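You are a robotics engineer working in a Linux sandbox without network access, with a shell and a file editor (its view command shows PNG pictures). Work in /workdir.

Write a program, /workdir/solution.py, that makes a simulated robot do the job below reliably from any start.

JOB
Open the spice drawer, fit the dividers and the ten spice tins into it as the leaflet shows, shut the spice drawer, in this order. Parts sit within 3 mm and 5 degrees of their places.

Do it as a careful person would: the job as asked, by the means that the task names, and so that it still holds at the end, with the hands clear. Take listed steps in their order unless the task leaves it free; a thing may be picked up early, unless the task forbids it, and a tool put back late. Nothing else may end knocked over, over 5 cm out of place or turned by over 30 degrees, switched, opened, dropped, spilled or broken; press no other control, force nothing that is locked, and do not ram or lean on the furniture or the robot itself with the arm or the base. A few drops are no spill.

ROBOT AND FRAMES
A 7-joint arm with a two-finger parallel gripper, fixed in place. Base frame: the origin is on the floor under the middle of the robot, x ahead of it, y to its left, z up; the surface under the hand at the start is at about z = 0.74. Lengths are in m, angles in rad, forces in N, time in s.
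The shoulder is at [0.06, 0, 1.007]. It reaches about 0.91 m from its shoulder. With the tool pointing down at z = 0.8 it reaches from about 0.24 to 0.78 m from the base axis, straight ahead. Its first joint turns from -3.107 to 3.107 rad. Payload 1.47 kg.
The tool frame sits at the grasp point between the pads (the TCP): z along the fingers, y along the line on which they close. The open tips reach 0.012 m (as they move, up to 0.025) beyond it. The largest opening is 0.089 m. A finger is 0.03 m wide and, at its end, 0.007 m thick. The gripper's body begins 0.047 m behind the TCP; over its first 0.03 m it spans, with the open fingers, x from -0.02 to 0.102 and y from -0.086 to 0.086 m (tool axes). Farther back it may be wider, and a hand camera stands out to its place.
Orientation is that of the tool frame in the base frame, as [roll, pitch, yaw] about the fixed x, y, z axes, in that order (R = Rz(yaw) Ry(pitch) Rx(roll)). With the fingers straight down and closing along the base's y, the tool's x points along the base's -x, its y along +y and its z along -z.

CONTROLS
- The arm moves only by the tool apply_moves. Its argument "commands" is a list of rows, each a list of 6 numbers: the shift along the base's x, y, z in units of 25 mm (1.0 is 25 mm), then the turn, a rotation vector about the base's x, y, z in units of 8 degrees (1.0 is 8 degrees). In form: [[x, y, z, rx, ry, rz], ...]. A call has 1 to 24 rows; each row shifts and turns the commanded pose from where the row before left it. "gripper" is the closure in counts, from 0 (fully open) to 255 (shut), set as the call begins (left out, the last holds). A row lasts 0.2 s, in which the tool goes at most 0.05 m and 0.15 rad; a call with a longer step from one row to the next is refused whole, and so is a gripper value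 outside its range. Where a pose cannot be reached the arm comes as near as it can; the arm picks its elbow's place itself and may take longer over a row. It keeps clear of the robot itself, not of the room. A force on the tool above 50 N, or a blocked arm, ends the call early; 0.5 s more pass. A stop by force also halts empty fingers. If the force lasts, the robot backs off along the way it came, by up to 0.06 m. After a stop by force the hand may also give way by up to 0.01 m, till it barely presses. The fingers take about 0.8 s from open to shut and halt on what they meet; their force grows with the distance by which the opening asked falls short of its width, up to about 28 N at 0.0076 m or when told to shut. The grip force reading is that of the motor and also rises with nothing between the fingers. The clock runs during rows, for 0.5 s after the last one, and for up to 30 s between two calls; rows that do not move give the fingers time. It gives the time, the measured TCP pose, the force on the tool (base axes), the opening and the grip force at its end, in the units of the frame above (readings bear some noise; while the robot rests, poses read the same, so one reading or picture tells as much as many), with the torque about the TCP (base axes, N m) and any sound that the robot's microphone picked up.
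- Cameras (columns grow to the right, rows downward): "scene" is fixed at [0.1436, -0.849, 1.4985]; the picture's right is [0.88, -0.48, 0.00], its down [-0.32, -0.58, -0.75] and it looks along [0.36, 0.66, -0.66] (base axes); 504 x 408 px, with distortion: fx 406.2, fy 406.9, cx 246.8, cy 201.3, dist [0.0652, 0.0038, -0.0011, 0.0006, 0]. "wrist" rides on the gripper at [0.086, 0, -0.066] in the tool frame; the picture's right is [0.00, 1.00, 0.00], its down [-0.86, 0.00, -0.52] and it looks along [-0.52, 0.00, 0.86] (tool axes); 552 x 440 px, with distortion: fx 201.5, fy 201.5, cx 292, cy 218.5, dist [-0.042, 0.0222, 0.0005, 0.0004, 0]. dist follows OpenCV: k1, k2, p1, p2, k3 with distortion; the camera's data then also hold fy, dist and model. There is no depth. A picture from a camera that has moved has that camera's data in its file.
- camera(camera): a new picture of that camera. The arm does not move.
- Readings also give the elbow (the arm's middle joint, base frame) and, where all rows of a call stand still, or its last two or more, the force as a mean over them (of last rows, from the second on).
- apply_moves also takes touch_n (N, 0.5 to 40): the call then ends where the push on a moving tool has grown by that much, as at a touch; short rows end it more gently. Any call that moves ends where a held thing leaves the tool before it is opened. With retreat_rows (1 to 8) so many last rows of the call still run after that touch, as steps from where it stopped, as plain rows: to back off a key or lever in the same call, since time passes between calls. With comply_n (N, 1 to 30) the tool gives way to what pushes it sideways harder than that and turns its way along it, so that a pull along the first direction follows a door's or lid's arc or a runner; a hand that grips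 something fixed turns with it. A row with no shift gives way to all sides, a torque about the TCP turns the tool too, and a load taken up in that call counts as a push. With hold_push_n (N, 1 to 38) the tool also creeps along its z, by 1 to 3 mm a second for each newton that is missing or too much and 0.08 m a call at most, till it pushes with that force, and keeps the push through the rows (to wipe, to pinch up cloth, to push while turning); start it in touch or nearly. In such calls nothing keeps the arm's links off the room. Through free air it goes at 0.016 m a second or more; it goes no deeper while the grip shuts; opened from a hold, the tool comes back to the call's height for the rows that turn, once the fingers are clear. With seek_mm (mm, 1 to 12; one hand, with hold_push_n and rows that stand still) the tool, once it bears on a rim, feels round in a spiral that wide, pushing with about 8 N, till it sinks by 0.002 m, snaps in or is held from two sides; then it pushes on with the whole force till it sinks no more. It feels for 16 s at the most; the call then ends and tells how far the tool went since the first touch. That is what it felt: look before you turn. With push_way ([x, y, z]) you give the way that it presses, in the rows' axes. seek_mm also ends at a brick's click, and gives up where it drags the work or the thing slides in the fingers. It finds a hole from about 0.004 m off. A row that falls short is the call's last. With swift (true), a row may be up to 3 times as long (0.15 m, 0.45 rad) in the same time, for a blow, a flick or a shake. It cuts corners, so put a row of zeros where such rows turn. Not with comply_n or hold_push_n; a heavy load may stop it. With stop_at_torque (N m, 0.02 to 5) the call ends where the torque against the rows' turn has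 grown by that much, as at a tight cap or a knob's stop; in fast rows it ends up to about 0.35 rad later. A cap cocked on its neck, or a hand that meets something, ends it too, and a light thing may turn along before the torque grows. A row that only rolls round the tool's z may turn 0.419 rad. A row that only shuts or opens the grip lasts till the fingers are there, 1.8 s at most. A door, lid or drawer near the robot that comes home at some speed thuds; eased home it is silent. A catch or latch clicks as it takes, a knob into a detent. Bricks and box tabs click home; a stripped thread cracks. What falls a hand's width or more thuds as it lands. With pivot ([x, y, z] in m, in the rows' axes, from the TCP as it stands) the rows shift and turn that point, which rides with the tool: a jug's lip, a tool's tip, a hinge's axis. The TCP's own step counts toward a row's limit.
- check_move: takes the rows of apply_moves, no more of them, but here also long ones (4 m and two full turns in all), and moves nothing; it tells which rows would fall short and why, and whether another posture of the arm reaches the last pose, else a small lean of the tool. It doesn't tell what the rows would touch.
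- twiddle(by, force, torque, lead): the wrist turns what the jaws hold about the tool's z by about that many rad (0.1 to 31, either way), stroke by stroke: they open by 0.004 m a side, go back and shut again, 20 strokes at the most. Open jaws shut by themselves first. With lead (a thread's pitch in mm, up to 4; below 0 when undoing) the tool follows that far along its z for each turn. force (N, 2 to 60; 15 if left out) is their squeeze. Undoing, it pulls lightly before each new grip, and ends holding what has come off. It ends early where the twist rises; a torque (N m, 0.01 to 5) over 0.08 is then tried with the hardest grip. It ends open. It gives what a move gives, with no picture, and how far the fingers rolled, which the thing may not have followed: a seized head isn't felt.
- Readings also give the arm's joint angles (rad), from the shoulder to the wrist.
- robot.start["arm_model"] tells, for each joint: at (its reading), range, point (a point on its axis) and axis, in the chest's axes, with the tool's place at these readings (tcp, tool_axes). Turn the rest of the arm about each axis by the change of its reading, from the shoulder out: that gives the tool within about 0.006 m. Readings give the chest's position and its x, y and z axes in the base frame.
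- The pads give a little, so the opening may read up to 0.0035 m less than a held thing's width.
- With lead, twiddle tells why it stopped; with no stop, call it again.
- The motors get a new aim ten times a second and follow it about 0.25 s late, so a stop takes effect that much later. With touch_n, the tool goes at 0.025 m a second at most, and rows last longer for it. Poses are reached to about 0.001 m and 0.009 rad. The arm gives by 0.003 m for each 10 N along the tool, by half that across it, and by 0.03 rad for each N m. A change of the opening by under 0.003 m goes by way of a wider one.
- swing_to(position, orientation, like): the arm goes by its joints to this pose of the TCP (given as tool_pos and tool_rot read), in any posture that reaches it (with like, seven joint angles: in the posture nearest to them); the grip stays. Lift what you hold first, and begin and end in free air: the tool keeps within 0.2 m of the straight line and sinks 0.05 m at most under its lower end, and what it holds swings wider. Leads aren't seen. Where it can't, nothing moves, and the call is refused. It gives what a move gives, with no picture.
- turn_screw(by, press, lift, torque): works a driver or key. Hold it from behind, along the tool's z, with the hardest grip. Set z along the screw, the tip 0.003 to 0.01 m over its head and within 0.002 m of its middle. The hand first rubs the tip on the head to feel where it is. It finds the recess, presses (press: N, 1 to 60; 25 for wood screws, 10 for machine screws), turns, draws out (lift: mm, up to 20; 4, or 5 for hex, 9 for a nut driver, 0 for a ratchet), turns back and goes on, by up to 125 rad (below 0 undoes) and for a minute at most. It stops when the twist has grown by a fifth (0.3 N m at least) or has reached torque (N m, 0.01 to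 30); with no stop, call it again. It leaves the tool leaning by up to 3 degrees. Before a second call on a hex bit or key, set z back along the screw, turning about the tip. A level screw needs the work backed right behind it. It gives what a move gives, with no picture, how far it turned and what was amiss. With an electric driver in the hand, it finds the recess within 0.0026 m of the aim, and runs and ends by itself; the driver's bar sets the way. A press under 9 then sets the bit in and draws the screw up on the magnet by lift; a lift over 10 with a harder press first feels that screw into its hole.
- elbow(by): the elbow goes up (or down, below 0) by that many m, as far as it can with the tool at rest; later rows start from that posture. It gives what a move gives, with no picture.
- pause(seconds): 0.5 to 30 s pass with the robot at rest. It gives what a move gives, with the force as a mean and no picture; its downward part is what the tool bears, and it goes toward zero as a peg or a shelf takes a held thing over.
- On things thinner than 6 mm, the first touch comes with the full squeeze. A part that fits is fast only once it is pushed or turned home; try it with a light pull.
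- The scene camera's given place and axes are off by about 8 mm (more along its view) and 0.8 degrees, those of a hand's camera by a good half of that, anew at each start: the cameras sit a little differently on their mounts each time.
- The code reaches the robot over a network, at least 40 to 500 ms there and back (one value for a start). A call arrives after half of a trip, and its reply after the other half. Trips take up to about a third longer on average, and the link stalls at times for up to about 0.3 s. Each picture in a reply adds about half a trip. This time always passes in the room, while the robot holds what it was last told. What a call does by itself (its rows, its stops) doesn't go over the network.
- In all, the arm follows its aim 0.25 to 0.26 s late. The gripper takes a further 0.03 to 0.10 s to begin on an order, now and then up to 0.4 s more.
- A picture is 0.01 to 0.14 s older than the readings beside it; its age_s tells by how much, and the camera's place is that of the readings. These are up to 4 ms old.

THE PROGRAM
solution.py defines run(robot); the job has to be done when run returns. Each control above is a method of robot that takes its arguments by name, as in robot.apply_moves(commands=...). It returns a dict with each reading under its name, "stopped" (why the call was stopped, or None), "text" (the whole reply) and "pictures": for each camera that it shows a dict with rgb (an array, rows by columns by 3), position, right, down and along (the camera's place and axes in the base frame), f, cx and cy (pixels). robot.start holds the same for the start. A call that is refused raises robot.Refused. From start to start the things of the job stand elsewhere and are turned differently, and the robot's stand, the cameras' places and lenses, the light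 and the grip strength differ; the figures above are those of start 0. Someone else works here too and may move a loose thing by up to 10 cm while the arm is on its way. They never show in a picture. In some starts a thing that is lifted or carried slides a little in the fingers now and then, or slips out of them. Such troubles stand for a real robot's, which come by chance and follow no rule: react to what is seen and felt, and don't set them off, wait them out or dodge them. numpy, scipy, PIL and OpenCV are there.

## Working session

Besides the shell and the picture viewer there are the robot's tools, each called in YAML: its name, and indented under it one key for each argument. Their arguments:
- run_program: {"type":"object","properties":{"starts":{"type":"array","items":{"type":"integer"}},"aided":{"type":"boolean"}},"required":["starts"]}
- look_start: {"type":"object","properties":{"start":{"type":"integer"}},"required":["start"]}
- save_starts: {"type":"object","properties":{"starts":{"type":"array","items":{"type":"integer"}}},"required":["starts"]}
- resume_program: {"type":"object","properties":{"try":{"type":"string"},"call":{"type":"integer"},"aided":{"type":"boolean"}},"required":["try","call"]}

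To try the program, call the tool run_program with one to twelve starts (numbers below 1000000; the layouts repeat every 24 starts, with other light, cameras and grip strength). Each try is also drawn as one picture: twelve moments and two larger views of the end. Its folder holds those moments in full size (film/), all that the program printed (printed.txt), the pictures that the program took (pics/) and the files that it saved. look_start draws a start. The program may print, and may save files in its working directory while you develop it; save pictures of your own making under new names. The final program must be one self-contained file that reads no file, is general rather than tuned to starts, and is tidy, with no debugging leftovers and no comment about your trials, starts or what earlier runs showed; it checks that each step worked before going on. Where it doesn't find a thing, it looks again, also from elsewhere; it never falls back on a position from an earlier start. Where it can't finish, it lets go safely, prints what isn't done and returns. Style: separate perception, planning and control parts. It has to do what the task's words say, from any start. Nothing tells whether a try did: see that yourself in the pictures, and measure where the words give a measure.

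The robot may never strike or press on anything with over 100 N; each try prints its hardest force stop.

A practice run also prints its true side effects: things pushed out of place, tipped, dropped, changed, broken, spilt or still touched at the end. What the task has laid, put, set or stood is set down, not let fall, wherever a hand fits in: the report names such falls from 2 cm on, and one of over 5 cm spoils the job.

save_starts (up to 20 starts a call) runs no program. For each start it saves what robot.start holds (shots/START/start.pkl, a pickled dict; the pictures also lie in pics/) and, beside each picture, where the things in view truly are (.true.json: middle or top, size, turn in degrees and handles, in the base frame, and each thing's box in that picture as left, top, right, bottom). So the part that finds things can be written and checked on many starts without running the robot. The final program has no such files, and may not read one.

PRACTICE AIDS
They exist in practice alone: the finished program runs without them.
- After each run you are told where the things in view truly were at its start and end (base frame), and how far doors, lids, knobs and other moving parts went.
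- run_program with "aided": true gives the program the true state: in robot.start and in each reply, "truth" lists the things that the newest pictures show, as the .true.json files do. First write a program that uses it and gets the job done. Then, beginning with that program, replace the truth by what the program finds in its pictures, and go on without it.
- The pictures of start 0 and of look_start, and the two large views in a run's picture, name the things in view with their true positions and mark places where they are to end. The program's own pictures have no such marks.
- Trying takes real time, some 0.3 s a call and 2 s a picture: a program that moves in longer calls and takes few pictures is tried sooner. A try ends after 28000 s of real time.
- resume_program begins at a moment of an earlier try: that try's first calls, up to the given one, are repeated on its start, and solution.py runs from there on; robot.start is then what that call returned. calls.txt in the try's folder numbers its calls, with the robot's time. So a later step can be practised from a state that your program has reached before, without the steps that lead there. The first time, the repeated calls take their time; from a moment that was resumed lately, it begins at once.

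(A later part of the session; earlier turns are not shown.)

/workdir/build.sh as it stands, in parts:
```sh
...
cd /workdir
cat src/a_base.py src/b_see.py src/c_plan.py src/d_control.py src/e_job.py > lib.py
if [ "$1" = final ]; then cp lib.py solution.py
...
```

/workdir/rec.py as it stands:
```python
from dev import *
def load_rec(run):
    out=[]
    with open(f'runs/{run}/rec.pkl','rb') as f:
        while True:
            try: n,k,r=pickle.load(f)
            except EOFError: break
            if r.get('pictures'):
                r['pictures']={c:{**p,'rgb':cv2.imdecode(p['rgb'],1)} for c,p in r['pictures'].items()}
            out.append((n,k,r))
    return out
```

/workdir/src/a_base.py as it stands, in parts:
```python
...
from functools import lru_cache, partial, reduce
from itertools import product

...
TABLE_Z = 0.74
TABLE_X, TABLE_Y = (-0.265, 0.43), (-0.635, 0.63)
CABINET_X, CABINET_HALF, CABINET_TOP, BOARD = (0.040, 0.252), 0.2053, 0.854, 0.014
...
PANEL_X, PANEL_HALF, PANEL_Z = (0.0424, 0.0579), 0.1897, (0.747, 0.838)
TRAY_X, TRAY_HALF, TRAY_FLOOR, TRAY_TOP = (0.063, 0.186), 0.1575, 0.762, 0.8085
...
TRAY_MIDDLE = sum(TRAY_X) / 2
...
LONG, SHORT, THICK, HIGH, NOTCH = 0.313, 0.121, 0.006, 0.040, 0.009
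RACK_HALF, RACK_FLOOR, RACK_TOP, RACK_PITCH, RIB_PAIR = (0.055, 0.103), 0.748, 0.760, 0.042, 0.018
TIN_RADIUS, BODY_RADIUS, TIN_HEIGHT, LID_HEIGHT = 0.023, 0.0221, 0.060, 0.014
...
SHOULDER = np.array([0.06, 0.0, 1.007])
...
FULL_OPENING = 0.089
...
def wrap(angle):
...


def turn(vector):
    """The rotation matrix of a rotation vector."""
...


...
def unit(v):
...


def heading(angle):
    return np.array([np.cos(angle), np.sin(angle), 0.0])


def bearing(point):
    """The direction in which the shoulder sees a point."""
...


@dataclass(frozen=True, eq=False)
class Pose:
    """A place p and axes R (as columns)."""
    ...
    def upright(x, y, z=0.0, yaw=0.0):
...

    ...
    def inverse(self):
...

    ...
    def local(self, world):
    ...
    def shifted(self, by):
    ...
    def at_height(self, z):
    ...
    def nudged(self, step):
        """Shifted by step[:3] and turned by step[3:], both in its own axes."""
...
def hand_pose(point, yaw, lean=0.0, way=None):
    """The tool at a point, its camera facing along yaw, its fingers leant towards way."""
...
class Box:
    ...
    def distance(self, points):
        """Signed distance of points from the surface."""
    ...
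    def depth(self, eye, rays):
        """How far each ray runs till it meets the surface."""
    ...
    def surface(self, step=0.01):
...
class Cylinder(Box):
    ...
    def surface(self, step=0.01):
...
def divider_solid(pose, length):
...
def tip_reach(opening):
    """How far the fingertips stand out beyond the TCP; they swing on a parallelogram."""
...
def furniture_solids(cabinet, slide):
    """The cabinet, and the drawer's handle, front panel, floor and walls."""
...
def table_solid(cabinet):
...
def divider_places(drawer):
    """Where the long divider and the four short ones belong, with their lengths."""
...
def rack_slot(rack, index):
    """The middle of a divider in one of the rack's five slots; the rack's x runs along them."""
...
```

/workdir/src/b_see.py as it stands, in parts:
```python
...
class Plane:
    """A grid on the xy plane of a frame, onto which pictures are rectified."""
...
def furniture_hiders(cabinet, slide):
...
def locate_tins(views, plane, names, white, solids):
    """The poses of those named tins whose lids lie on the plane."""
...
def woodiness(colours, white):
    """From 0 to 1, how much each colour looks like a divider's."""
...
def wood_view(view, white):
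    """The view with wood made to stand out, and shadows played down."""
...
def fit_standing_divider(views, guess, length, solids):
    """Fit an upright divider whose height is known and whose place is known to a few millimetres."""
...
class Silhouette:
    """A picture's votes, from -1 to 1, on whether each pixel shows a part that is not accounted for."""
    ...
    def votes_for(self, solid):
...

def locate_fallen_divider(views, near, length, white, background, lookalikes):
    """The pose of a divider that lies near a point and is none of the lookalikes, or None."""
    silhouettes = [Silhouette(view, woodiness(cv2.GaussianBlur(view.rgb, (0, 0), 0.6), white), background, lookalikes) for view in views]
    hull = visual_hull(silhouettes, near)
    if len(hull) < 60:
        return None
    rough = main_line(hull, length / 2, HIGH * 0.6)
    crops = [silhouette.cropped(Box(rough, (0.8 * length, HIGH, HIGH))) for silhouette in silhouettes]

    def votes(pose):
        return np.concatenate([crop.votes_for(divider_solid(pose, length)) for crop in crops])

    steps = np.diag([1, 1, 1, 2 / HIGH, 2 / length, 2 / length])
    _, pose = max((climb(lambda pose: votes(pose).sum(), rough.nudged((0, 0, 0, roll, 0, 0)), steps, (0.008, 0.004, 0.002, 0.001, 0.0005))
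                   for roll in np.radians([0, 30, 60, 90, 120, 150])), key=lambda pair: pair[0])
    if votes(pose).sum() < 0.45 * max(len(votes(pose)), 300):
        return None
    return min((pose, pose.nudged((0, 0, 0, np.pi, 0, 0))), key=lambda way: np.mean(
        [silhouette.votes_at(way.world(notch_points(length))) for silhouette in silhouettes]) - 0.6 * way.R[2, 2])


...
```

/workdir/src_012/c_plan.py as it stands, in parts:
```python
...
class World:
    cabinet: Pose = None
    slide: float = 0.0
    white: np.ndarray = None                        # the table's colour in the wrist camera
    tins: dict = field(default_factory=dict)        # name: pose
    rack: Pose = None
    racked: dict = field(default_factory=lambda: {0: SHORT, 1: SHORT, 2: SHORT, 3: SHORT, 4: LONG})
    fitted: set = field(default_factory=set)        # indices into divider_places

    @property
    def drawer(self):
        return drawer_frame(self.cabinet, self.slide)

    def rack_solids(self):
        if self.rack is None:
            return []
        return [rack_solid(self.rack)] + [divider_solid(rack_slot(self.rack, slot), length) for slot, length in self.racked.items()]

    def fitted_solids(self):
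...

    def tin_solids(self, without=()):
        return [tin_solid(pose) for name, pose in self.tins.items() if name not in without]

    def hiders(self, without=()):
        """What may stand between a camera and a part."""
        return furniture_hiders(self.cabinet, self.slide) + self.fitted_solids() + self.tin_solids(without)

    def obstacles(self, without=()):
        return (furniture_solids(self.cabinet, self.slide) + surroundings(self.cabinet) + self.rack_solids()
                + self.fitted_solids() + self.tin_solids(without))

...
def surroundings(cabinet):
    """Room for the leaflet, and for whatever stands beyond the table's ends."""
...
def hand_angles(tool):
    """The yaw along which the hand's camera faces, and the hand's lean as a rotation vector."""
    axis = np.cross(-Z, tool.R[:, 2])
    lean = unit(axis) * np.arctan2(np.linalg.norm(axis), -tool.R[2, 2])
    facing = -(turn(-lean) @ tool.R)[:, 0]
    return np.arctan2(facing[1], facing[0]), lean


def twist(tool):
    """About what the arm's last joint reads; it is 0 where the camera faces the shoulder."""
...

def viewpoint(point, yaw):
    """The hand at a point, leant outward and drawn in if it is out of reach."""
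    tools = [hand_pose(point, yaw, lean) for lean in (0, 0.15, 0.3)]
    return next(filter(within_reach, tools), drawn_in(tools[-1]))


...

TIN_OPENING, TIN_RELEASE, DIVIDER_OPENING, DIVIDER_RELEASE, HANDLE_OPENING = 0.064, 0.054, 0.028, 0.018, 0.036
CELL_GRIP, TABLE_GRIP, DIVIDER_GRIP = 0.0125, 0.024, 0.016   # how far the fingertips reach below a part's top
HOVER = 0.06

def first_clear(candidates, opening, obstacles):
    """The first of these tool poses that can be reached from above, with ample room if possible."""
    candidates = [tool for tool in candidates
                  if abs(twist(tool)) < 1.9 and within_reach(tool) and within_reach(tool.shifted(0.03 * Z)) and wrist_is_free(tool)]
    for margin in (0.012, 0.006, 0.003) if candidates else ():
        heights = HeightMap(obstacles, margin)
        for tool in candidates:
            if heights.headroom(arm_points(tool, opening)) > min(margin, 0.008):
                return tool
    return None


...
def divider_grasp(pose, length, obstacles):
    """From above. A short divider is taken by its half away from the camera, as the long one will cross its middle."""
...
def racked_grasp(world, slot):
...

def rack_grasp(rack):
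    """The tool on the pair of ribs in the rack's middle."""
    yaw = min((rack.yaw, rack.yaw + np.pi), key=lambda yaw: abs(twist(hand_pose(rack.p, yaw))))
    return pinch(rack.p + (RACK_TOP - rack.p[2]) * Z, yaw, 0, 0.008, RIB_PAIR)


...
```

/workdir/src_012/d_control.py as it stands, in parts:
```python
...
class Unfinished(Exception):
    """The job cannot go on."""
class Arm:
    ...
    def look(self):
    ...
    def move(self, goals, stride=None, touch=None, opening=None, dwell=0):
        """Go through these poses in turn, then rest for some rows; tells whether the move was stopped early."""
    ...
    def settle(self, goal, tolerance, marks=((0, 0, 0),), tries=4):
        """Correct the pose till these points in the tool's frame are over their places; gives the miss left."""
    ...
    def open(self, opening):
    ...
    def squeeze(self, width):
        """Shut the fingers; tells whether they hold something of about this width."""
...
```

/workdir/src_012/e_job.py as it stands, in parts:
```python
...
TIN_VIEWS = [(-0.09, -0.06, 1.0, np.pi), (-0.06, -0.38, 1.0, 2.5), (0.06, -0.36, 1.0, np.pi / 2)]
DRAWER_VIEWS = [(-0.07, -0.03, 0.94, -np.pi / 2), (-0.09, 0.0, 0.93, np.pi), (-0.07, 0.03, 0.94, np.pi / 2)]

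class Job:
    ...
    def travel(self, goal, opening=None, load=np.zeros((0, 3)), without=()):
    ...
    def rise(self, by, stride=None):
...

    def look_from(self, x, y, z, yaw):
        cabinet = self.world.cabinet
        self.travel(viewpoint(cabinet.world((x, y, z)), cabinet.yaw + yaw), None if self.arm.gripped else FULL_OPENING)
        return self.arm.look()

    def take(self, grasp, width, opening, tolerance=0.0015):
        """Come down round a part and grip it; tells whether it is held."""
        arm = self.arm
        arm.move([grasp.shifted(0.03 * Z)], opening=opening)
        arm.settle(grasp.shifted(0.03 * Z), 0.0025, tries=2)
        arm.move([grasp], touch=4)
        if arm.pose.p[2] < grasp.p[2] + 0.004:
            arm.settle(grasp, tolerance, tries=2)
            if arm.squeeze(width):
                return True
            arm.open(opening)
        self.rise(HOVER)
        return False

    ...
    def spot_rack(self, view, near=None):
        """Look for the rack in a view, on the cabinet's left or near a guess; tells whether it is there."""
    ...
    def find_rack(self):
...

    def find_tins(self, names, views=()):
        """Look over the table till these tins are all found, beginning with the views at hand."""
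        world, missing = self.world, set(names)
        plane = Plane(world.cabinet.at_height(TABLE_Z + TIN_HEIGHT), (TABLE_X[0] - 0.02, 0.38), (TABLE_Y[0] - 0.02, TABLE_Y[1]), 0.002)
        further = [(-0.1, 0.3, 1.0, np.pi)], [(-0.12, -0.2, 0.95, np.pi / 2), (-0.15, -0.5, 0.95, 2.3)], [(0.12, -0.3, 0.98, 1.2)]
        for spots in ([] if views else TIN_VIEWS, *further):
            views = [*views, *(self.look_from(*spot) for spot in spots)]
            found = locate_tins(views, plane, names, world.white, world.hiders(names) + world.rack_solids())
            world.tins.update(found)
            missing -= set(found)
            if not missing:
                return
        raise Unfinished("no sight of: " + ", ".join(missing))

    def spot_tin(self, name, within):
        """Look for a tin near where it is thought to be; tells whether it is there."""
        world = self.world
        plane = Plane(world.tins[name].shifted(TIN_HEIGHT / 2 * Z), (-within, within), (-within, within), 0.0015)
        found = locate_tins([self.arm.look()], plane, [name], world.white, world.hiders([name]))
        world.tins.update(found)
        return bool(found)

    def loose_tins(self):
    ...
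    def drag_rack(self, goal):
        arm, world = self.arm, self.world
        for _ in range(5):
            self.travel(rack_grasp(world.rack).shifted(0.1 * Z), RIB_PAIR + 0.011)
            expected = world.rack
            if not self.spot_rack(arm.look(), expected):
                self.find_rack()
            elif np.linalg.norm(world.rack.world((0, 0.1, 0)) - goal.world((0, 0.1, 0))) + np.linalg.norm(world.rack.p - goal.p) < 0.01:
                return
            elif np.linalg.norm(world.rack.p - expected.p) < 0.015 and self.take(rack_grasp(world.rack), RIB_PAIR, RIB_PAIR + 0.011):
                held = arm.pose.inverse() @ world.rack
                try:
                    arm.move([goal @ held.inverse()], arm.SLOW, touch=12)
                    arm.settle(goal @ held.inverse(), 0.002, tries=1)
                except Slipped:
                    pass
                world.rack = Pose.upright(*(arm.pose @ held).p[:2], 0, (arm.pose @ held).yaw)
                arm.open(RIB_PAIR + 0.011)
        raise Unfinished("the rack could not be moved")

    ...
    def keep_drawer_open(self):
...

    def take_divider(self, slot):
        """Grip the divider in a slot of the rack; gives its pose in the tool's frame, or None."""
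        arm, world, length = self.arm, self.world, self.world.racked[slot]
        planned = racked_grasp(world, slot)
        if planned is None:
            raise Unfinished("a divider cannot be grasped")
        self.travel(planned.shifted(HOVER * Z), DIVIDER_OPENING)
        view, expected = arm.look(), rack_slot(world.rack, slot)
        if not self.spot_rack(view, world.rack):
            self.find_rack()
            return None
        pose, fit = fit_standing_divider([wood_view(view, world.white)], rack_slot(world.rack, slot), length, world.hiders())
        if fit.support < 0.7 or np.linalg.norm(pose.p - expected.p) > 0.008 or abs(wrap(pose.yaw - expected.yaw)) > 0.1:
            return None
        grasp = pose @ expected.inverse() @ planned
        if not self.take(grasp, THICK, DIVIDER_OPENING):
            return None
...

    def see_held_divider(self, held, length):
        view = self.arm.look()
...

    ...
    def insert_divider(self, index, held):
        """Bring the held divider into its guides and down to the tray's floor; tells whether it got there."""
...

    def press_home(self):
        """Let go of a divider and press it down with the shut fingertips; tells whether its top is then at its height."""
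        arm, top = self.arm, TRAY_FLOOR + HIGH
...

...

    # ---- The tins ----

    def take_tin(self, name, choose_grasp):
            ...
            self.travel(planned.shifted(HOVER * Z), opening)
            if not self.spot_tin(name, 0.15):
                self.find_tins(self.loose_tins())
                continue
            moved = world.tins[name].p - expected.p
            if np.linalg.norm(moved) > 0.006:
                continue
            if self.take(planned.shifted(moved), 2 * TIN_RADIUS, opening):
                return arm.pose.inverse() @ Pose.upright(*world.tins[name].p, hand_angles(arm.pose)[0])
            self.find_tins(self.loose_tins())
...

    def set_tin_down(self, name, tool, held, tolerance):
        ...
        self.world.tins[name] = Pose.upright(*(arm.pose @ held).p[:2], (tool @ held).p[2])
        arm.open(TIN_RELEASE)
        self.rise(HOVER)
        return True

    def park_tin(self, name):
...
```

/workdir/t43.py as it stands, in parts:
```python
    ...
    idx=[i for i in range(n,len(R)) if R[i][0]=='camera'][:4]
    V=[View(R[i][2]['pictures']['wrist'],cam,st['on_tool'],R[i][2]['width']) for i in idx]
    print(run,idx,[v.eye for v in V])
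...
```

View /workdir/o.png

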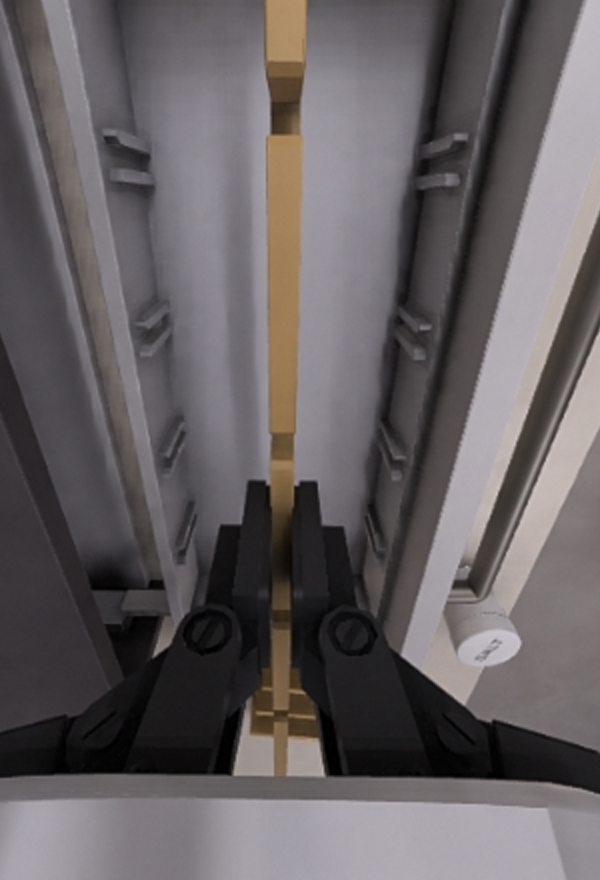

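```bash
cd /workdir && sed -i "s/R\[i\]\[2\]\['width'\]/R[i-1][2]['width']/" t43.py && python t43.py
```

```text
011_start94 [87, 89, 91, 93] [array([0.5, 0.5, 0.9]), array([0.5, 0.5, 0.9]), array([0.5, 0.5, 0.9]), array([0.5, 0.5, 0.9])]
10.932451248168945 (array([0.5, 0.5, 0.8]), array([[ 1. , -0.2, -0. ],
       [ 0.1,  0.6, -0.8],
       [ 0.2,  0.7,  0.7]]))
[{'name': 'short divider', 'centre': [0.487, 0.479, 0.763], 'size': [0.121, 0.006, 0.04], 'yaw': 5.0, 'tilt': 90, 'foot_top_z': [0.76, 0.766]}]
012_start35 [103, 105, 107, 109] [array([0.7, 0.5, 0.9]), array([0.7, 0.5, 0.9]), array([0.7, 0.5, 0.9]), array([0.7, 0.5, 0.9])]
13.194002628326416 (array([0.6, 0.5, 0.8]), array([[ 1. ,  0. , -0.1],
       [-0.1,  0.7, -0.7],
       [ 0.1,  0.7,  0.7]]))
[{'name': 'long divider', 'centre': [0.573, 0.458, 0.763], 'size': [0.313, 0.006, 0.04], 'yaw': -6.0, 'tilt': 90, 'foot_top_z': [0.76, 0.766]}, {'name': 'short divider', 'centre': [0.566, 0.433, 0.768], 'size': [0.121, 0.006, 0.04], 'yaw': -8.0, 'tilt': 8, 'foot_top_z': [0.748, 0.788]}]
012_start30 [183] [array([0.2, 0.7, 0.9])]
1.757112979888916 None
[{'name': 'short divider', 'centre': [0.098, 0.617, 0.767], 'size': [0.121, 0.006, 0.04], 'yaw': 59.0, 'tilt': 7, 'foot_top_z': [0.74, 0.795]}]
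```

View /workdir/o.png

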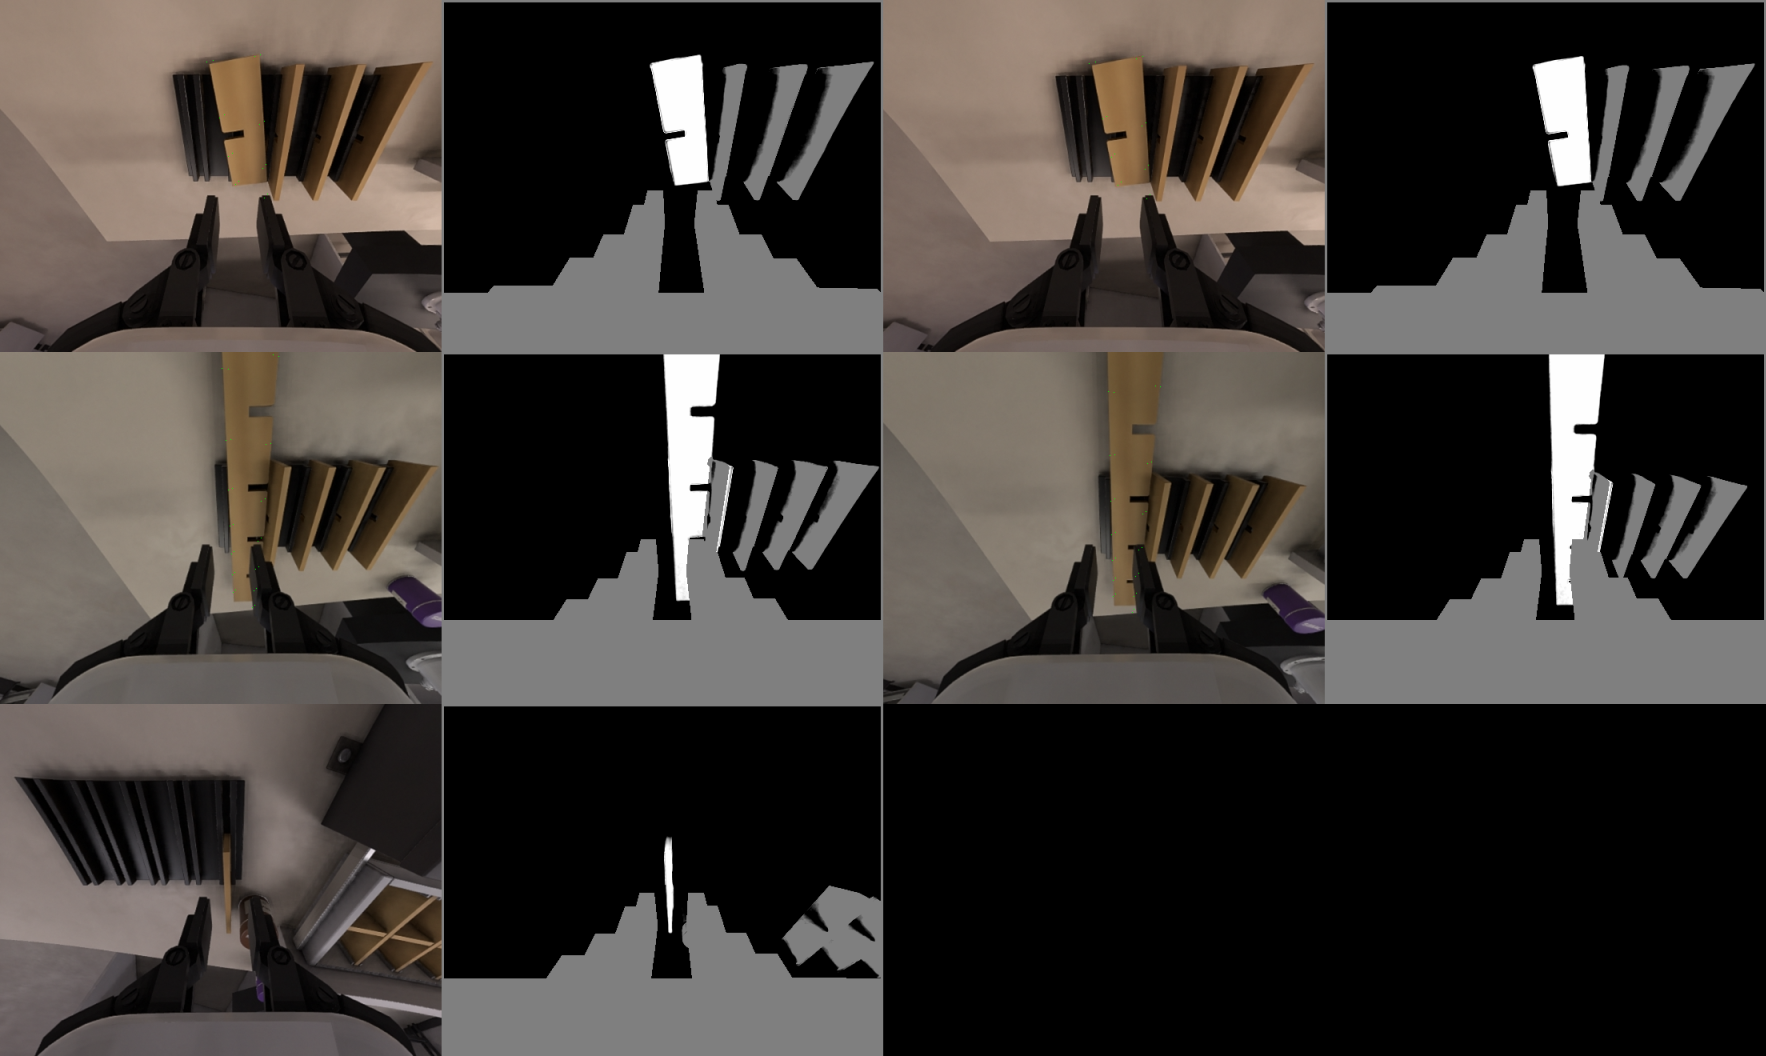

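```bash
cd /workdir && cat > ed.py <<'E'
def sub(f, old, new):
    s=open(f).read(); assert s.count(old)==1, (f, old[:80], s.count(old)); open(f,'w').write(s.replace(old,new))
def between(f, start, end, new):
    s=open(f).read(); assert s.count(start)==1, (f,start,s.count(start)); i=s.index(start); j=s.index(end,i+len(start)) if end else len(s); open(f,'w').write(s[:i]+new+s[j:])
A,B,C,D,J='src/a_base.py','src/b_see.py','src/c_plan.py','src/d_control.py','src/e_job.py'
E
python - <<'E'
from ed import *
sub(A,'''def heading(angle):''','''def turn_onto(start, goal):
    """The rotation vector of the shortest turn from one direction to another."""
    axis = np.cross(start, goal)
    return unit(axis) * np.arctan2(np.linalg.norm(axis), start @ goal)


def heading(angle):''')
sub(C,'''    axis = np.cross(-Z, tool.R[:, 2])
    lean = unit(axis) * np.arctan2(np.linalg.norm(axis), -tool.R[2, 2])
''','''    lean = turn_onto(-Z, tool.R[:, 2])
''')
sub(C,'''@dataclass
class World:''','''@dataclass(eq=False)
class Stray:
    """A divider that is neither in the rack nor fitted."""
    pose: Pose
    length: float


@dataclass
class World:''')
sub(C,'''    fitted: set = field(default_factory=set)        # indices into divider_places
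''','''    fitted: set = field(default_factory=set)        # indices into divider_places
    strays: list = field(default_factory=list)
''')
sub(C,'''    def tin_solids(self, without=()):''','''    def stray_solids(self, without=()):
        return [divider_solid(stray.pose, stray.length) for stray in self.strays if stray not in without]

    def tin_solids(self, without=()):''')
sub(C,'''        return furniture_hiders(self.cabinet, self.slide) + self.fitted_solids() + self.tin_solids(without)
''','''        return furniture_hiders(self.cabinet, self.slide) + self.fitted_solids() + self.stray_solids(without) + self.tin_solids(without)

    def backdrop(self, without=()):
        """The plain things, and the things whose colours may be taken for those of a fallen part."""
        rack, *racked = self.rack_solids()
        return ([table_solid(self.cabinet), rack, *furniture_solids(self.cabinet, self.slide)],
                surroundings(self.cabinet) + racked + self.fitted_solids() + self.stray_solids(without) + self.tin_solids(without))
''')
sub(C,'''                + self.fitted_solids() + self.tin_solids(without))''','''                + self.fitted_solids() + self.stray_solids(without) + self.tin_solids(without))''')
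sub(C,'''TIN_OPENING, TIN_RELEASE, DIVIDER_OPENING, DIVIDER_RELEASE, HANDLE_OPENING = 0.064, 0.054, 0.028, 0.018, 0.036''',
'''TIN_OPENING, TIN_RELEASE, HANDLE_OPENING = 0.064, 0.0505, 0.036
DIVIDER_OPENING, DIVIDER_RELEASE, FLAT_OPENING = 0.028, 0.018, 0.052''')
sub(C,'''def first_clear(candidates, opening, obstacles):
    """The first of these tool poses that can be reached from above, with ample room if possible."""''',
'''def first_clear(candidates, opening, obstacles, room=0.008):
    """The first of these tool poses that can be reached from above, with ample room beside and beneath it if possible."""''')
sub(C,'''> min(margin, 0.008):''','''> min(margin, room):''')
sub(C,'''def rack_grasp(rack):''','''def is_standing(pose):
    return abs(pose.R[2, 0]) < 0.03 and pose.R[2, 2] > 0.993


def fallen_grasps(stray, entry, closing, depth, width, rolls):
    """Tools that come at one side of a divider and close along an axis, both given in its own frame.

    They may be rolled towards the vertical. Those nearest to its middle and squarest to it come first.
    """
    side = Pose(entry * (0, THICK / 2, HIGH / 2), np.column_stack([np.cross(entry, closing), closing, -entry]))
    offsets = [s * offset for offset in np.arange(0, stray.length / 2 - 0.012, 0.015) for s in (1, -1)][1:]
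    choices = product(offsets, rolls, np.radians([0, 7, -7, 14, -14]), (0, np.pi))
    tools = []
    for offset, roll, pitch, spin in sorted(choices, key=lambda choice: np.abs(choice[:3]) @ (5, 1, 2)):
        frame = (stray.pose @ side).nudged((offset, 0, 0, 0, 0, spin))
        frame = frame.nudged((0, 0, 0, np.clip(np.arctan2(frame.R[2, 1], -frame.R[2, 2]), -roll, roll), pitch, 0))
        tools.append(frame.nudged((0, 0, depth - tip_reach(width), 0, 0, 0)))
    return [tool for tool in tools if tool.R[2, 2] < -0.6]


def plan_stray_grasp(world, stray):
    """The tool, the width that it grips and its opening for picking up a stray divider, or None."""
    obstacles, (_, facing, rising) = world.obstacles([stray]), stray.pose.R[2]
    ways = []
    if rising > 0.45:
        ways += [(fallen_grasps(stray, Z, Y, DIVIDER_GRIP, THICK, (0, 0.25)), THICK, opening) for opening in (DIVIDER_OPENING, 0.02)]
        ways += [(fallen_grasps(stray, Z, Y, 0.012, THICK, (0.5,)), THICK, DIVIDER_OPENING)]
    if abs(facing) > 0.6:
        ways += [(fallen_grasps(stray, np.sign(facing) * Y, Z, 0.002, HIGH, (0.06, 0.2)), HIGH, opening) for opening in (FLAT_OPENING, 0.047)]
    for tools, width, opening in ways:
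        tool = first_clear(tools, opening, obstacles, 0.0015)
        if tool is not None:
            return tool, width, opening
    return None


def squared_up(held, width):
    """A part's pose in the tool's frame once the pads have centred it and turned it parallel to them."""
    across = held.R[:, np.abs(held.R[1]).argmax()]
    pads, swing = (tip_reach(width) - 0.006) * Z, turn(turn_onto(across, np.sign(across[1]) * Y))
    return Pose((pads + swing @ (held.p - pads)) * (1, 0, 1), swing @ held.R)


def abreast(cabinet, limit):
    """The y in the cabinet's frame that is nearest to the robot, within a limit."""
    return float(np.clip(cabinet.local(SHOULDER)[1], -limit, limit))


def ledge_place(world, length, held):
    """A divider that is held flat, laid along the top of the drawer's front with its upper edge jutting over the tray."""
    normal = -np.sign(held.R[2, 1]) * Z
    middle = (PANEL_X[1] + 0.016 - HIGH / 2, abreast(world.cabinet, PANEL_HALF - length / 2), PANEL_Z[1] + THICK / 2)
    return world.drawer @ Pose(np.array(middle), np.column_stack([np.cross(normal, X), normal, X]))


def ledge_grasp(world, place):
    """The tool that reaches back over the tray for that jutting edge; as it shuts, it tips the divider up."""
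    corner = world.drawer.world((PANEL_X[0], world.drawer.local(place.p)[1], PANEL_Z[1]))
    tools = [hand_pose(corner, world.cabinet.yaw + side * np.pi / 2, np.radians(55), world.cabinet.yaw + np.pi) for side in (1, -1)]
    tool = min(tools, key=lambda tool: abs(twist(tool)))
    return tool.nudged((0, np.sign(tool.R[2, 1]) * THICK / 2, -tip_reach(THICK) - 0.015, 0, 0, 0))


def standing_place(world, length, held):
    """A free place on the cabinet's top at which to stand a held divider, so that it can be gripped afresh."""
    for x in (0.065, 0.1):
        places = [world.cabinet @ Pose.upright(x, abreast(world.cabinet, CABINET_HALF - length / 2), CABINET_TOP + HIGH / 2, side * np.pi / 2)
                  for side in (1, -1)]
        if all(solid.distance(places[0].p) > 0.03 for solid in world.stray_solids()):
            break
    return min(places, key=lambda place: abs(twist(place @ held.inverse())))


def rack_grasp(rack):''')
sub(C,'''def viewpoint(point, yaw):''','''def viewpoints_round(point):
    """The hand's poses for seeing a point from its left, from beyond it and from its right."""
    yaws = bearing(point) + np.pi + np.radians([-85, 0, 85])
    return [viewpoint(point - 0.05 * heading(yaw) + 0.17 * Z, yaw) for yaw in yaws]


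def viewpoint(point, yaw):''')
sub(B,'''def locate_fallen_divider(views, near, length, white, background, lookalikes):
    """The pose of a divider that lies near a point and is none of the lookalikes, or None."""
    silhouettes = [Silhouette(view, woodiness(cv2.GaussianBlur(view.rgb, (0, 0), 0.6), white), background, lookalikes) for view in views]
''','''def wood_silhouette(view, white, backdrop):
    return Silhouette(view, woodiness(cv2.GaussianBlur(view.rgb, (0, 0), 0.6), white), *backdrop)


def locate_fallen_divider(silhouettes, near, length):
    """The pose of a divider that lies somewhere near a point, or None."""
''')

between(J,'''    def look_from(self''','''    def take(self''','''    def look_with(self, tool):
        self.travel(tool, None if self.arm.gripped else FULL_OPENING)
        return self.arm.look()

    def look_from(self, x, y, z, yaw):
        return self.look_with(viewpoint(self.world.cabinet.world((x, y, z)), self.world.cabinet.yaw + yaw))

    def look_round(self, point):
        return [self.look_with(tool) for tool in viewpoints_round(point)]

''')
between(J,'''    def find_tins(self''','''    def spot_tin(self''','''    def tin_views(self, missing):
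        """Ever more views of the table: where the missing tins were last seen, and then all over it."""
        yield [self.look_from(*spot) for spot in TIN_VIEWS]
        for name in [name for name in self.world.tins if name in missing]:
            if name in missing:
                yield self.look_round(self.world.tins[name].p)
        for spots in FURTHER_VIEWS:
            yield [self.look_from(*spot) for spot in spots]

    def find_tins(self, names, at_hand=()):
        """Look over the table till these tins are all found, beginning with the views at hand."""
        world, missing, views = self.world, set(names), []
        plane = Plane(world.cabinet.at_height(TABLE_Z + TIN_HEIGHT), (TABLE_X[0] - 0.02, 0.38), (TABLE_Y[0] - 0.02, TABLE_Y[1]), 0.002)
        for more in chain([at_hand] if at_hand else [], self.tin_views(missing)):
            views += more
            found = locate_tins(views, plane, names, world.white, world.hiders(names) + world.rack_solids())
            world.tins.update(found)
            missing -= set(found)
            if not missing:
                return
        raise Unfinished("no sight of: " + ", ".join(missing))

''')
sub(A,'from itertools import product','from itertools import chain, product')
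sub(J,'''DRAWER_VIEWS =''','''FURTHER_VIEWS = [[(-0.1, 0.3, 1.0, np.pi)], [(-0.12, -0.2, 0.95, np.pi / 2), (-0.15, -0.5, 0.95, 2.3)], [(0.12, -0.3, 0.98, 1.2)],
                 [(0.0, 0.35, 1.0, -np.pi / 2), (-0.15, 0.1, 0.98, -np.pi / 2)]]
DRAWER_VIEWS =''')
between(J,'''    def take_divider(self''','''    def see_held_divider(''','''    def take_standing(self, planned, expected, length, view, without=()):
        """Grip an upright divider that the view shows near its expected pose; gives its pose in the tool's frame, or None."""
        arm, world = self.arm, self.world
        pose, fit = fit_standing_divider([wood_view(view, world.white)], expected, length, world.hiders(without))
        if fit.support < 0.7 or np.linalg.norm(pose.p - expected.p) > 0.008 or abs(wrap(pose.yaw - expected.yaw)) > 0.1:
            return None
        if not self.take(pose @ expected.inverse() @ planned, THICK, DIVIDER_OPENING):
            return None
        return arm.pose.inverse() @ Pose.upright(*pose.p, hand_angles(arm.pose)[0])

    def take_racked(self, slot):
        world, expected = self.world, self.world.rack
        self.travel(racked_grasp(world, slot).shifted(HOVER * Z), DIVIDER_OPENING)
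        view = self.arm.look()
        if not self.spot_rack(view, expected):
            self.find_rack()
        elif np.linalg.norm(world.rack.p - expected.p) < 0.012 and racked_grasp(world, slot):
            held = self.take_standing(racked_grasp(world, slot), rack_slot(world.rack, slot), world.racked[slot], view)
            if held is not None:
                del world.racked[slot]
                self.rise(0.025, self.arm.SLOW)
                return held
        return None

    def find_stray(self, stray):
        """Look for a loose divider round where it was last known to be, and then round the rack and the drawer."""
        world = self.world

        def search(point):
            silhouettes = [wood_silhouette(view, world.white, world.backdrop([stray])) for view in self.look_round(point)]
            return locate_fallen_divider(silhouettes, point, stray.length)

        tray = world.drawer.world((TRAY_MIDDLE, 0, TRAY_FLOOR))
        for point in (stray.pose.p, rack_slot(world.rack, 2).p, tray, (tray + rack_slot(world.rack, 2).p) / 2):
            pose = search(point)
            if pose is not None and np.linalg.norm(pose.p - point) > 0.05:
                pose = search(pose.p)
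            if pose is not None:
                stray.pose = pose
                return
        raise Unfinished("a divider has fallen out of sight")

    def stand_divider(self, held, length):
        """Stand the held divider on the cabinet's top and let go of it."""
        arm, world = self.arm, self.world
        place = standing_place(world, length, held)
        tool = place @ held.inverse()
        self.travel(tool.shifted(0.035 * Z), load=divider_solid(held, length).surface())
        arm.move([tool.shifted(-0.02 * Z)], 0.003, touch=6)
        arm.open(THICK + 0.005)
        arm.open(DIVIDER_RELEASE)
        self.rise(0.02, arm.SLOW)
        world.strays.append(Stray(place, length))

    def turn_up(self, held, length):
        """Lay a divider that is held flat on the drawer's front and grip its upper edge; gives its pose in the tool's frame."""
        arm, world = self.arm, self.world
        place = ledge_place(world, length, held)
        tool = place @ held.inverse()
        self.travel(tool.shifted(0.025 * Z), load=divider_solid(held, length).surface())
        arm.move([tool.shifted(0.008 * Z)], 0.004, touch=3)
        arm.settle(tool.at_height(arm.pose.p[2]), 0.001)
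        arm.move([arm.aim.at_height(tool.p[2] - 0.008)], arm.CREEP, touch=3)
        arm.open(FLAT_OPENING)
        self.rise(0.03, arm.SLOW)
        grasp = ledge_grasp(world, place)
        self.travel(grasp.nudged((0, 0, -0.04, 0, 0, 0)))
        arm.move([grasp], 0.004, touch=3)
        arm.settle(grasp, 0.001)
        if not arm.squeeze(THICK):
            arm.open(FLAT_OPENING)
            arm.move([grasp.nudged((0, 0, -0.04, 0, 0, 0))], arm.SLOW)
            raise Slipped
        self.rise(0.03, arm.SLOW)
        return Pose((tip_reach(THICK) - 0.01 + HIGH / 2) * Z, np.diag([-1.0, 1.0, -1.0]))

    def take_fallen(self, stray, grasp, width, opening):
        """Pick up a divider that lies or leans, and stand it up."""
        arm, world = self.arm, self.world
        before = grasp.nudged((0, 0, -0.05, 0, 0, 0))
        self.travel(before, opening)
        votes = wood_silhouette(arm.look(), world.white, world.backdrop([stray])).votes_for(divider_solid(stray.pose, stray.length))
        if votes.sum() > 0.3 * np.abs(votes).sum():
            arm.move([grasp.nudged((0, 0, -0.012, 0, 0, 0))], arm.SLOW, touch=3)
            arm.settle(grasp.nudged((0, 0, -0.012, 0, 0, 0)), 0.001, tries=3)
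            arm.move([grasp.nudged((0, 0, 0.008 if width == HIGH else 0, 0, 0, 0))], 0.003, touch=3)
            if grasp.local(arm.pose.p)[2] > (0 if width == HIGH else -0.006) and arm.squeeze(width):
                held = squared_up(arm.pose.inverse() @ stray.pose, width)
                world.strays.remove(stray)
                self.rise(0.03, arm.SLOW)
                self.stand_divider(self.turn_up(held, stray.length) if width == HIGH else held, stray.length)
                return
            arm.open(opening)
            arm.move([before], arm.SLOW)
        self.find_stray(stray)

    def take_stray(self, stray):
        """Grip a loose divider that stands upright; gives its pose in the tool's frame, or None."""
        world, expected = self.world, Pose.upright(*stray.pose.p, stray.pose.yaw)
        planned = divider_grasp(expected, stray.length, world.obstacles([stray]))
        self.travel(planned.shifted(HOVER * Z), DIVIDER_OPENING)
        held = self.take_standing(planned, expected, stray.length, self.arm.look(), [stray])
        if held is None:
            self.find_stray(stray)
        else:
            world.strays.remove(stray)
            self.rise(0.025, self.arm.SLOW)
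        return held

    def fetch_divider(self, length):
        """Get a divider of this length into the hand, or else come a step nearer to that; gives its pose in the tool's frame, or None."""
        world = self.world
        for stray in (stray for stray in world.strays if stray.length == length):
            if is_standing(stray.pose) and divider_grasp(stray.pose, length, world.obstacles([stray])):
                return self.take_stray(stray)
            plan = plan_stray_grasp(world, stray)
            if plan is not None:
                return self.take_fallen(stray, *plan)
        for slot in sorted(world.racked, reverse=True):
            if world.racked[slot] == length and racked_grasp(world, slot):
                return self.take_racked(slot)
        raise Unfinished("a divider cannot be grasped")

''')
between(J,'''    def press_home(self''','''    # ---- The tins''','''    def press_home(self, place):
        """Press a divider down with the shut fingertips; tells whether its top then is at its height."""
        arm = self.arm
        tool = hand_pose(place.p + (HIGH / 2 + tip_reach(0)) * Z, place.yaw)
        self.travel(tool.shifted(0.025 * Z), 0.0)
        for _ in range(3):
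            arm.move([tool.shifted(-0.006 * Z)], 0.004, touch=8)
            miss = arm.pose.p[2] - tool.p[2]
            self.rise(0.012)
            if abs(miss) < 0.002:
                break
        self.rise(0.03)
        return abs(miss) < 0.002

    def fit_divider(self, index):
        arm, world = self.arm, self.world
        for stray in world.strays:
            self.find_stray(stray)
        for _ in range(14):
            self.keep_drawer_open()
            place, length = divider_places(world.drawer)[index]
            placed = [stray for stray in world.strays if stray.length == length and sits_in(stray.pose, place)]
            try:
                if not placed:
                    held = self.fetch_divider(length)
                    if held is not None and self.insert_divider(index, held):
                        arm.open(DIVIDER_RELEASE)
                        self.rise(0.03)
                        world.strays.append(Stray(divider_places(world.drawer)[index][0], length))
                    elif held is not None:
                        self.stand_divider(held, length)
                elif self.press_home(place):
                    world.strays.remove(placed[0])
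                    world.fitted.add(index)
                    return
                else:
                    self.find_stray(placed[0])
            except Slipped:
                stray = Stray(Pose.upright(*arm.pose.p[:2], RACK_TOP), length)
                self.find_stray(stray)
                world.strays.append(stray)
        raise Unfinished("a divider could not be fitted")

''')
sub(C,'''def fallen_grasps(''','''def sits_in(pose, place):
    """Whether a divider stands in the guides of a place, at whatever depth."""
    ends = place.local(pose.world([(-SHORT / 2, 0, 0), (0, 0, 0), (SHORT / 2, 0, 0)]))
    return pose.R[2, 2] > 0.99 and np.abs(ends[:, 1]).max() < 0.003 and abs(ends[1, 0]) < 0.004 and ends[:, 2].max() < HIGH / 2


def fallen_grasps(''')
between(J,'''            if not self.spot_tin(name, 0.15):
                self.find_tins(self.loose_tins())
                continue
            moved''','''                return arm.pose.inverse() @ Pose.upright(*world.tins''','''            if not self.spot_tin(name, 0.15):
                self.find_tins(self.loose_tins())
                self.travel(planned.shifted(HOVER * Z), opening)
            moved = world.tins[name].p - expected.p
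            if np.linalg.norm(moved) > 0.006:
                continue
            if self.take(planned.shifted(moved), 2 * TIN_RADIUS, opening):
''')
sub(J,'''        arm.open(TIN_RELEASE)
        self.rise(HOVER)
''','''        arm.open(TIN_RELEASE)
        self.rise(0.016, 0.004)
        self.rise(HOVER - 0.016)
''')
sub(J,'''                self.find_tins(self.loose_tins())
                continue
            if self.spot_tin(name, 0.045)''','''                self.find_tins(self.loose_tins(), self.look_round(self.arm.pose.at_height(TRAY_FLOOR).p))
                continue
            if self.spot_tin(name, 0.045)''')
sub(J,'''        except Slipped:
            self.find_tins(self.loose_tins())
''','''        except Slipped:
            self.find_tins(self.loose_tins(), self.look_round(self.arm.pose.at_height(TRAY_FLOOR).p))
''')
E
./build.sh; cat mock.py | head -70
```

```text
"""kinematic dry run of the whole job on all layouts: postures, joint limits, clearances"""
from kin import *
import lib, sys
from t10 import true_world
S=load_rec('010_start46')[0][2]; K=Kin(S)
class Bot:
    Refused=KeyError
    def __init__(s):
        s.q=np.array(S['joint angles']); s.cmd=K.fk(s.q)[0]; s.w=.089; s.start={**S,**s.state()}; s.log=[]; s.job=None; s.tag=''; s.t=0; s.calls=0; s.hold=0
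    def state(s,stopped=None):
        t=K.fk(s.q)[0]
        return {'tool_pos':t.p,'tool_rot':Rotation.from_matrix(t.R).as_euler('xyz'),'width':s.w,'wrist_force':[0,0,0],'wrist_torque':[0,0,0],'joint angles':s.q,'elbow':K.fk(s.q)[2][3],'stopped':stopped}
    def apply_moves(s,commands,gripper=None,touch_n=None):
        s.calls+=1; s.t+=.8
        if gripper is not None: s.w=max(.089*(1-gripper/255),s.hold if gripper==255 else 0)
        obst=s.job.world.obstacles() if s.job else []
        for c in commands:
            c=np.array(c); assert np.linalg.norm(c[:3])*.025<=.05 and np.linalg.norm(c[3:])*np.radians(8)<=.15,(c,s.tag)
            s.t+=max(.2,np.linalg.norm(c[:3]) if touch_n else 0)
            for h in range(2):
                s.cmd=Pose(s.cmd.p+c[:3]*.0125,turn(c[3:]*np.radians(4))@s.cmd.R); s.q=K.ik(s.cmd,s.q)
                t=K.fk(s.q)[0]; lim=np.minimum(s.q-K.range[:,0],K.range[:,1]-s.q)
                pts=t.world(hand_points(round(s.w,3))); near=[o for o in obst if np.linalg.norm(o.pose.p-t.p)<np.linalg.norm(o.half)+.2 and not s.own(o,t)]
                clear=min([o.distance(pts).min() for o in near]+[pts[:,2].min()-TABLE_Z])
                s.log.append((s.tag,s.q[5],abs(unit(np.cross(Z,wrist_joints(t)[1]-SHOULDER))@(K.fk(s.q)[2][3]-SHOULDER)),lim.min(),lim.argmin(),np.linalg.norm(t.p-s.cmd.p),clear))
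        return s.state()
    def own(s,o,t): return o.distance(t.world((0,0,.018))[None])[0]<.03 and s.tag.split('/')[-1] in ('take','set_tin_down','slide_drawer','press_home','insert_divider','ease_in','drag_rack','fit_divider','place_tin','park_tin') or (s.job.arm.gripped and isinstance(o,Cylinder) and np.linalg.norm(o.pose.p-s.src)<.002)
    def swing_to(s,position,orientation,like):
        s.cmd=Pose(np.array(position),Rotation.from_euler('xyz',orientation).as_matrix()); s.q=K.ik(s.cmd,like,n=60); s.log.append(('SWING '+s.tag,1,0,1,0,0,1)); return s.state()
F=lib.Fit(np.zeros(1),1.,100)
class MJ(Job):
    def find_cabinet(s): s.go_home(); [s.look_from(*x) for x in CABINET_VIEWS]
    def read_leaflet(s): s.look_from(*LEAFLET_VIEWS[0]); s.plan=list(TIN_COLOURS)
    def find_tins(s,n,v=()): v or [s.look_from(*x) for x in TIN_VIEWS]
    def spot_rack(s,*a): return True
    def spot_tin(s,name,w): s.arm.robot.src=s.world.tins[name].p; return True
    def check_slide(s,*a): pass
    def see_held_divider(s,h,l): return h
    def take(s,g,width,*a):
        s.arm.robot.hold=width; r=Job.take(s,g,width,*a); s.arm.robot.hold=0; return r
    def press_home(s): Job.press_home(s); return True
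    def check_contents(s): [s.look_from(*x) for x in DRAWER_VIEWS[1:2]]
lib.calibrate=lambda a,b,cab,slide,*r:(cab,slide,F)
lib.fit_standing_divider=lambda v,g,*a:(g,F); lib.wood_view=lambda v,w:v; lib.fit_held=lambda v,g,*a,**k:(g,F)
class V: pass
def look(s): v=V(); v.tool=s.pose; s.robot.t+=.5; return v
Arm.look=look
def tagged(n,f):
    def g(s,*a,**k):
        b=s.arm.robot; old=b.tag; b.tag=old+'/'+n+(f'({a[0]})' if a and isinstance(a[0],str) and not old.count('(') else '') if n not in('rise',) else old
        try: return f(s,*a,**k)
        finally: b.tag=old
    return g
for n,f in list(vars(Job).items()):
    if callable(f) and n!='__init__': setattr(Job,n,tagged(n,f))
for k in map(int,sys.argv[1:]):
    b=Bot(); b.src=np.zeros(3); j=MJ(b); j.world=true_world(k); b.job=j; err=''
    try:
        for f in (j.survey,j.make_way,j.open_drawer,j.fit_dividers,j.fit_tins,j.shut_drawer,j.return_rack,j.withdraw): f()
    except Unfinished as e: err=str(e)
    L=b.log; m=lambda i,f:f(L,key=lambda l:l[i]); sh=lambda l:l[0][-50:]
    print(k,err,f't {b.t:.0f} calls {b.calls} swings',[l[0] for l in L if l[0].startswith('SWING')][1:],f'\n   q6 {m(1,min)[1]:.2f} {sh(m(1,min))} | q3 {m(2,max)[2]:.2f} {sh(m(2,max))} | lim {m(3,min)[3]:.2f} j{m(3,min)[4]+1} {sh(m(3,min))} | miss {m(5,max)[5]*1e3:.1f} {sh(m(5,max)) if m(5,max)[5]>.001 else ""}')
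    w={}
    for l in L:
        if l[6]<.004 and not l[0].endswith(('place_tin/set_tin_down','shut_drawer/slide_drawer','press_home')): w[l[0]]=min(w.get(l[0],1),l[6])
    print('   tight',{a[-45:]:round(float(v)*1e3,1) for a,v in w.items()},flush=True)
```

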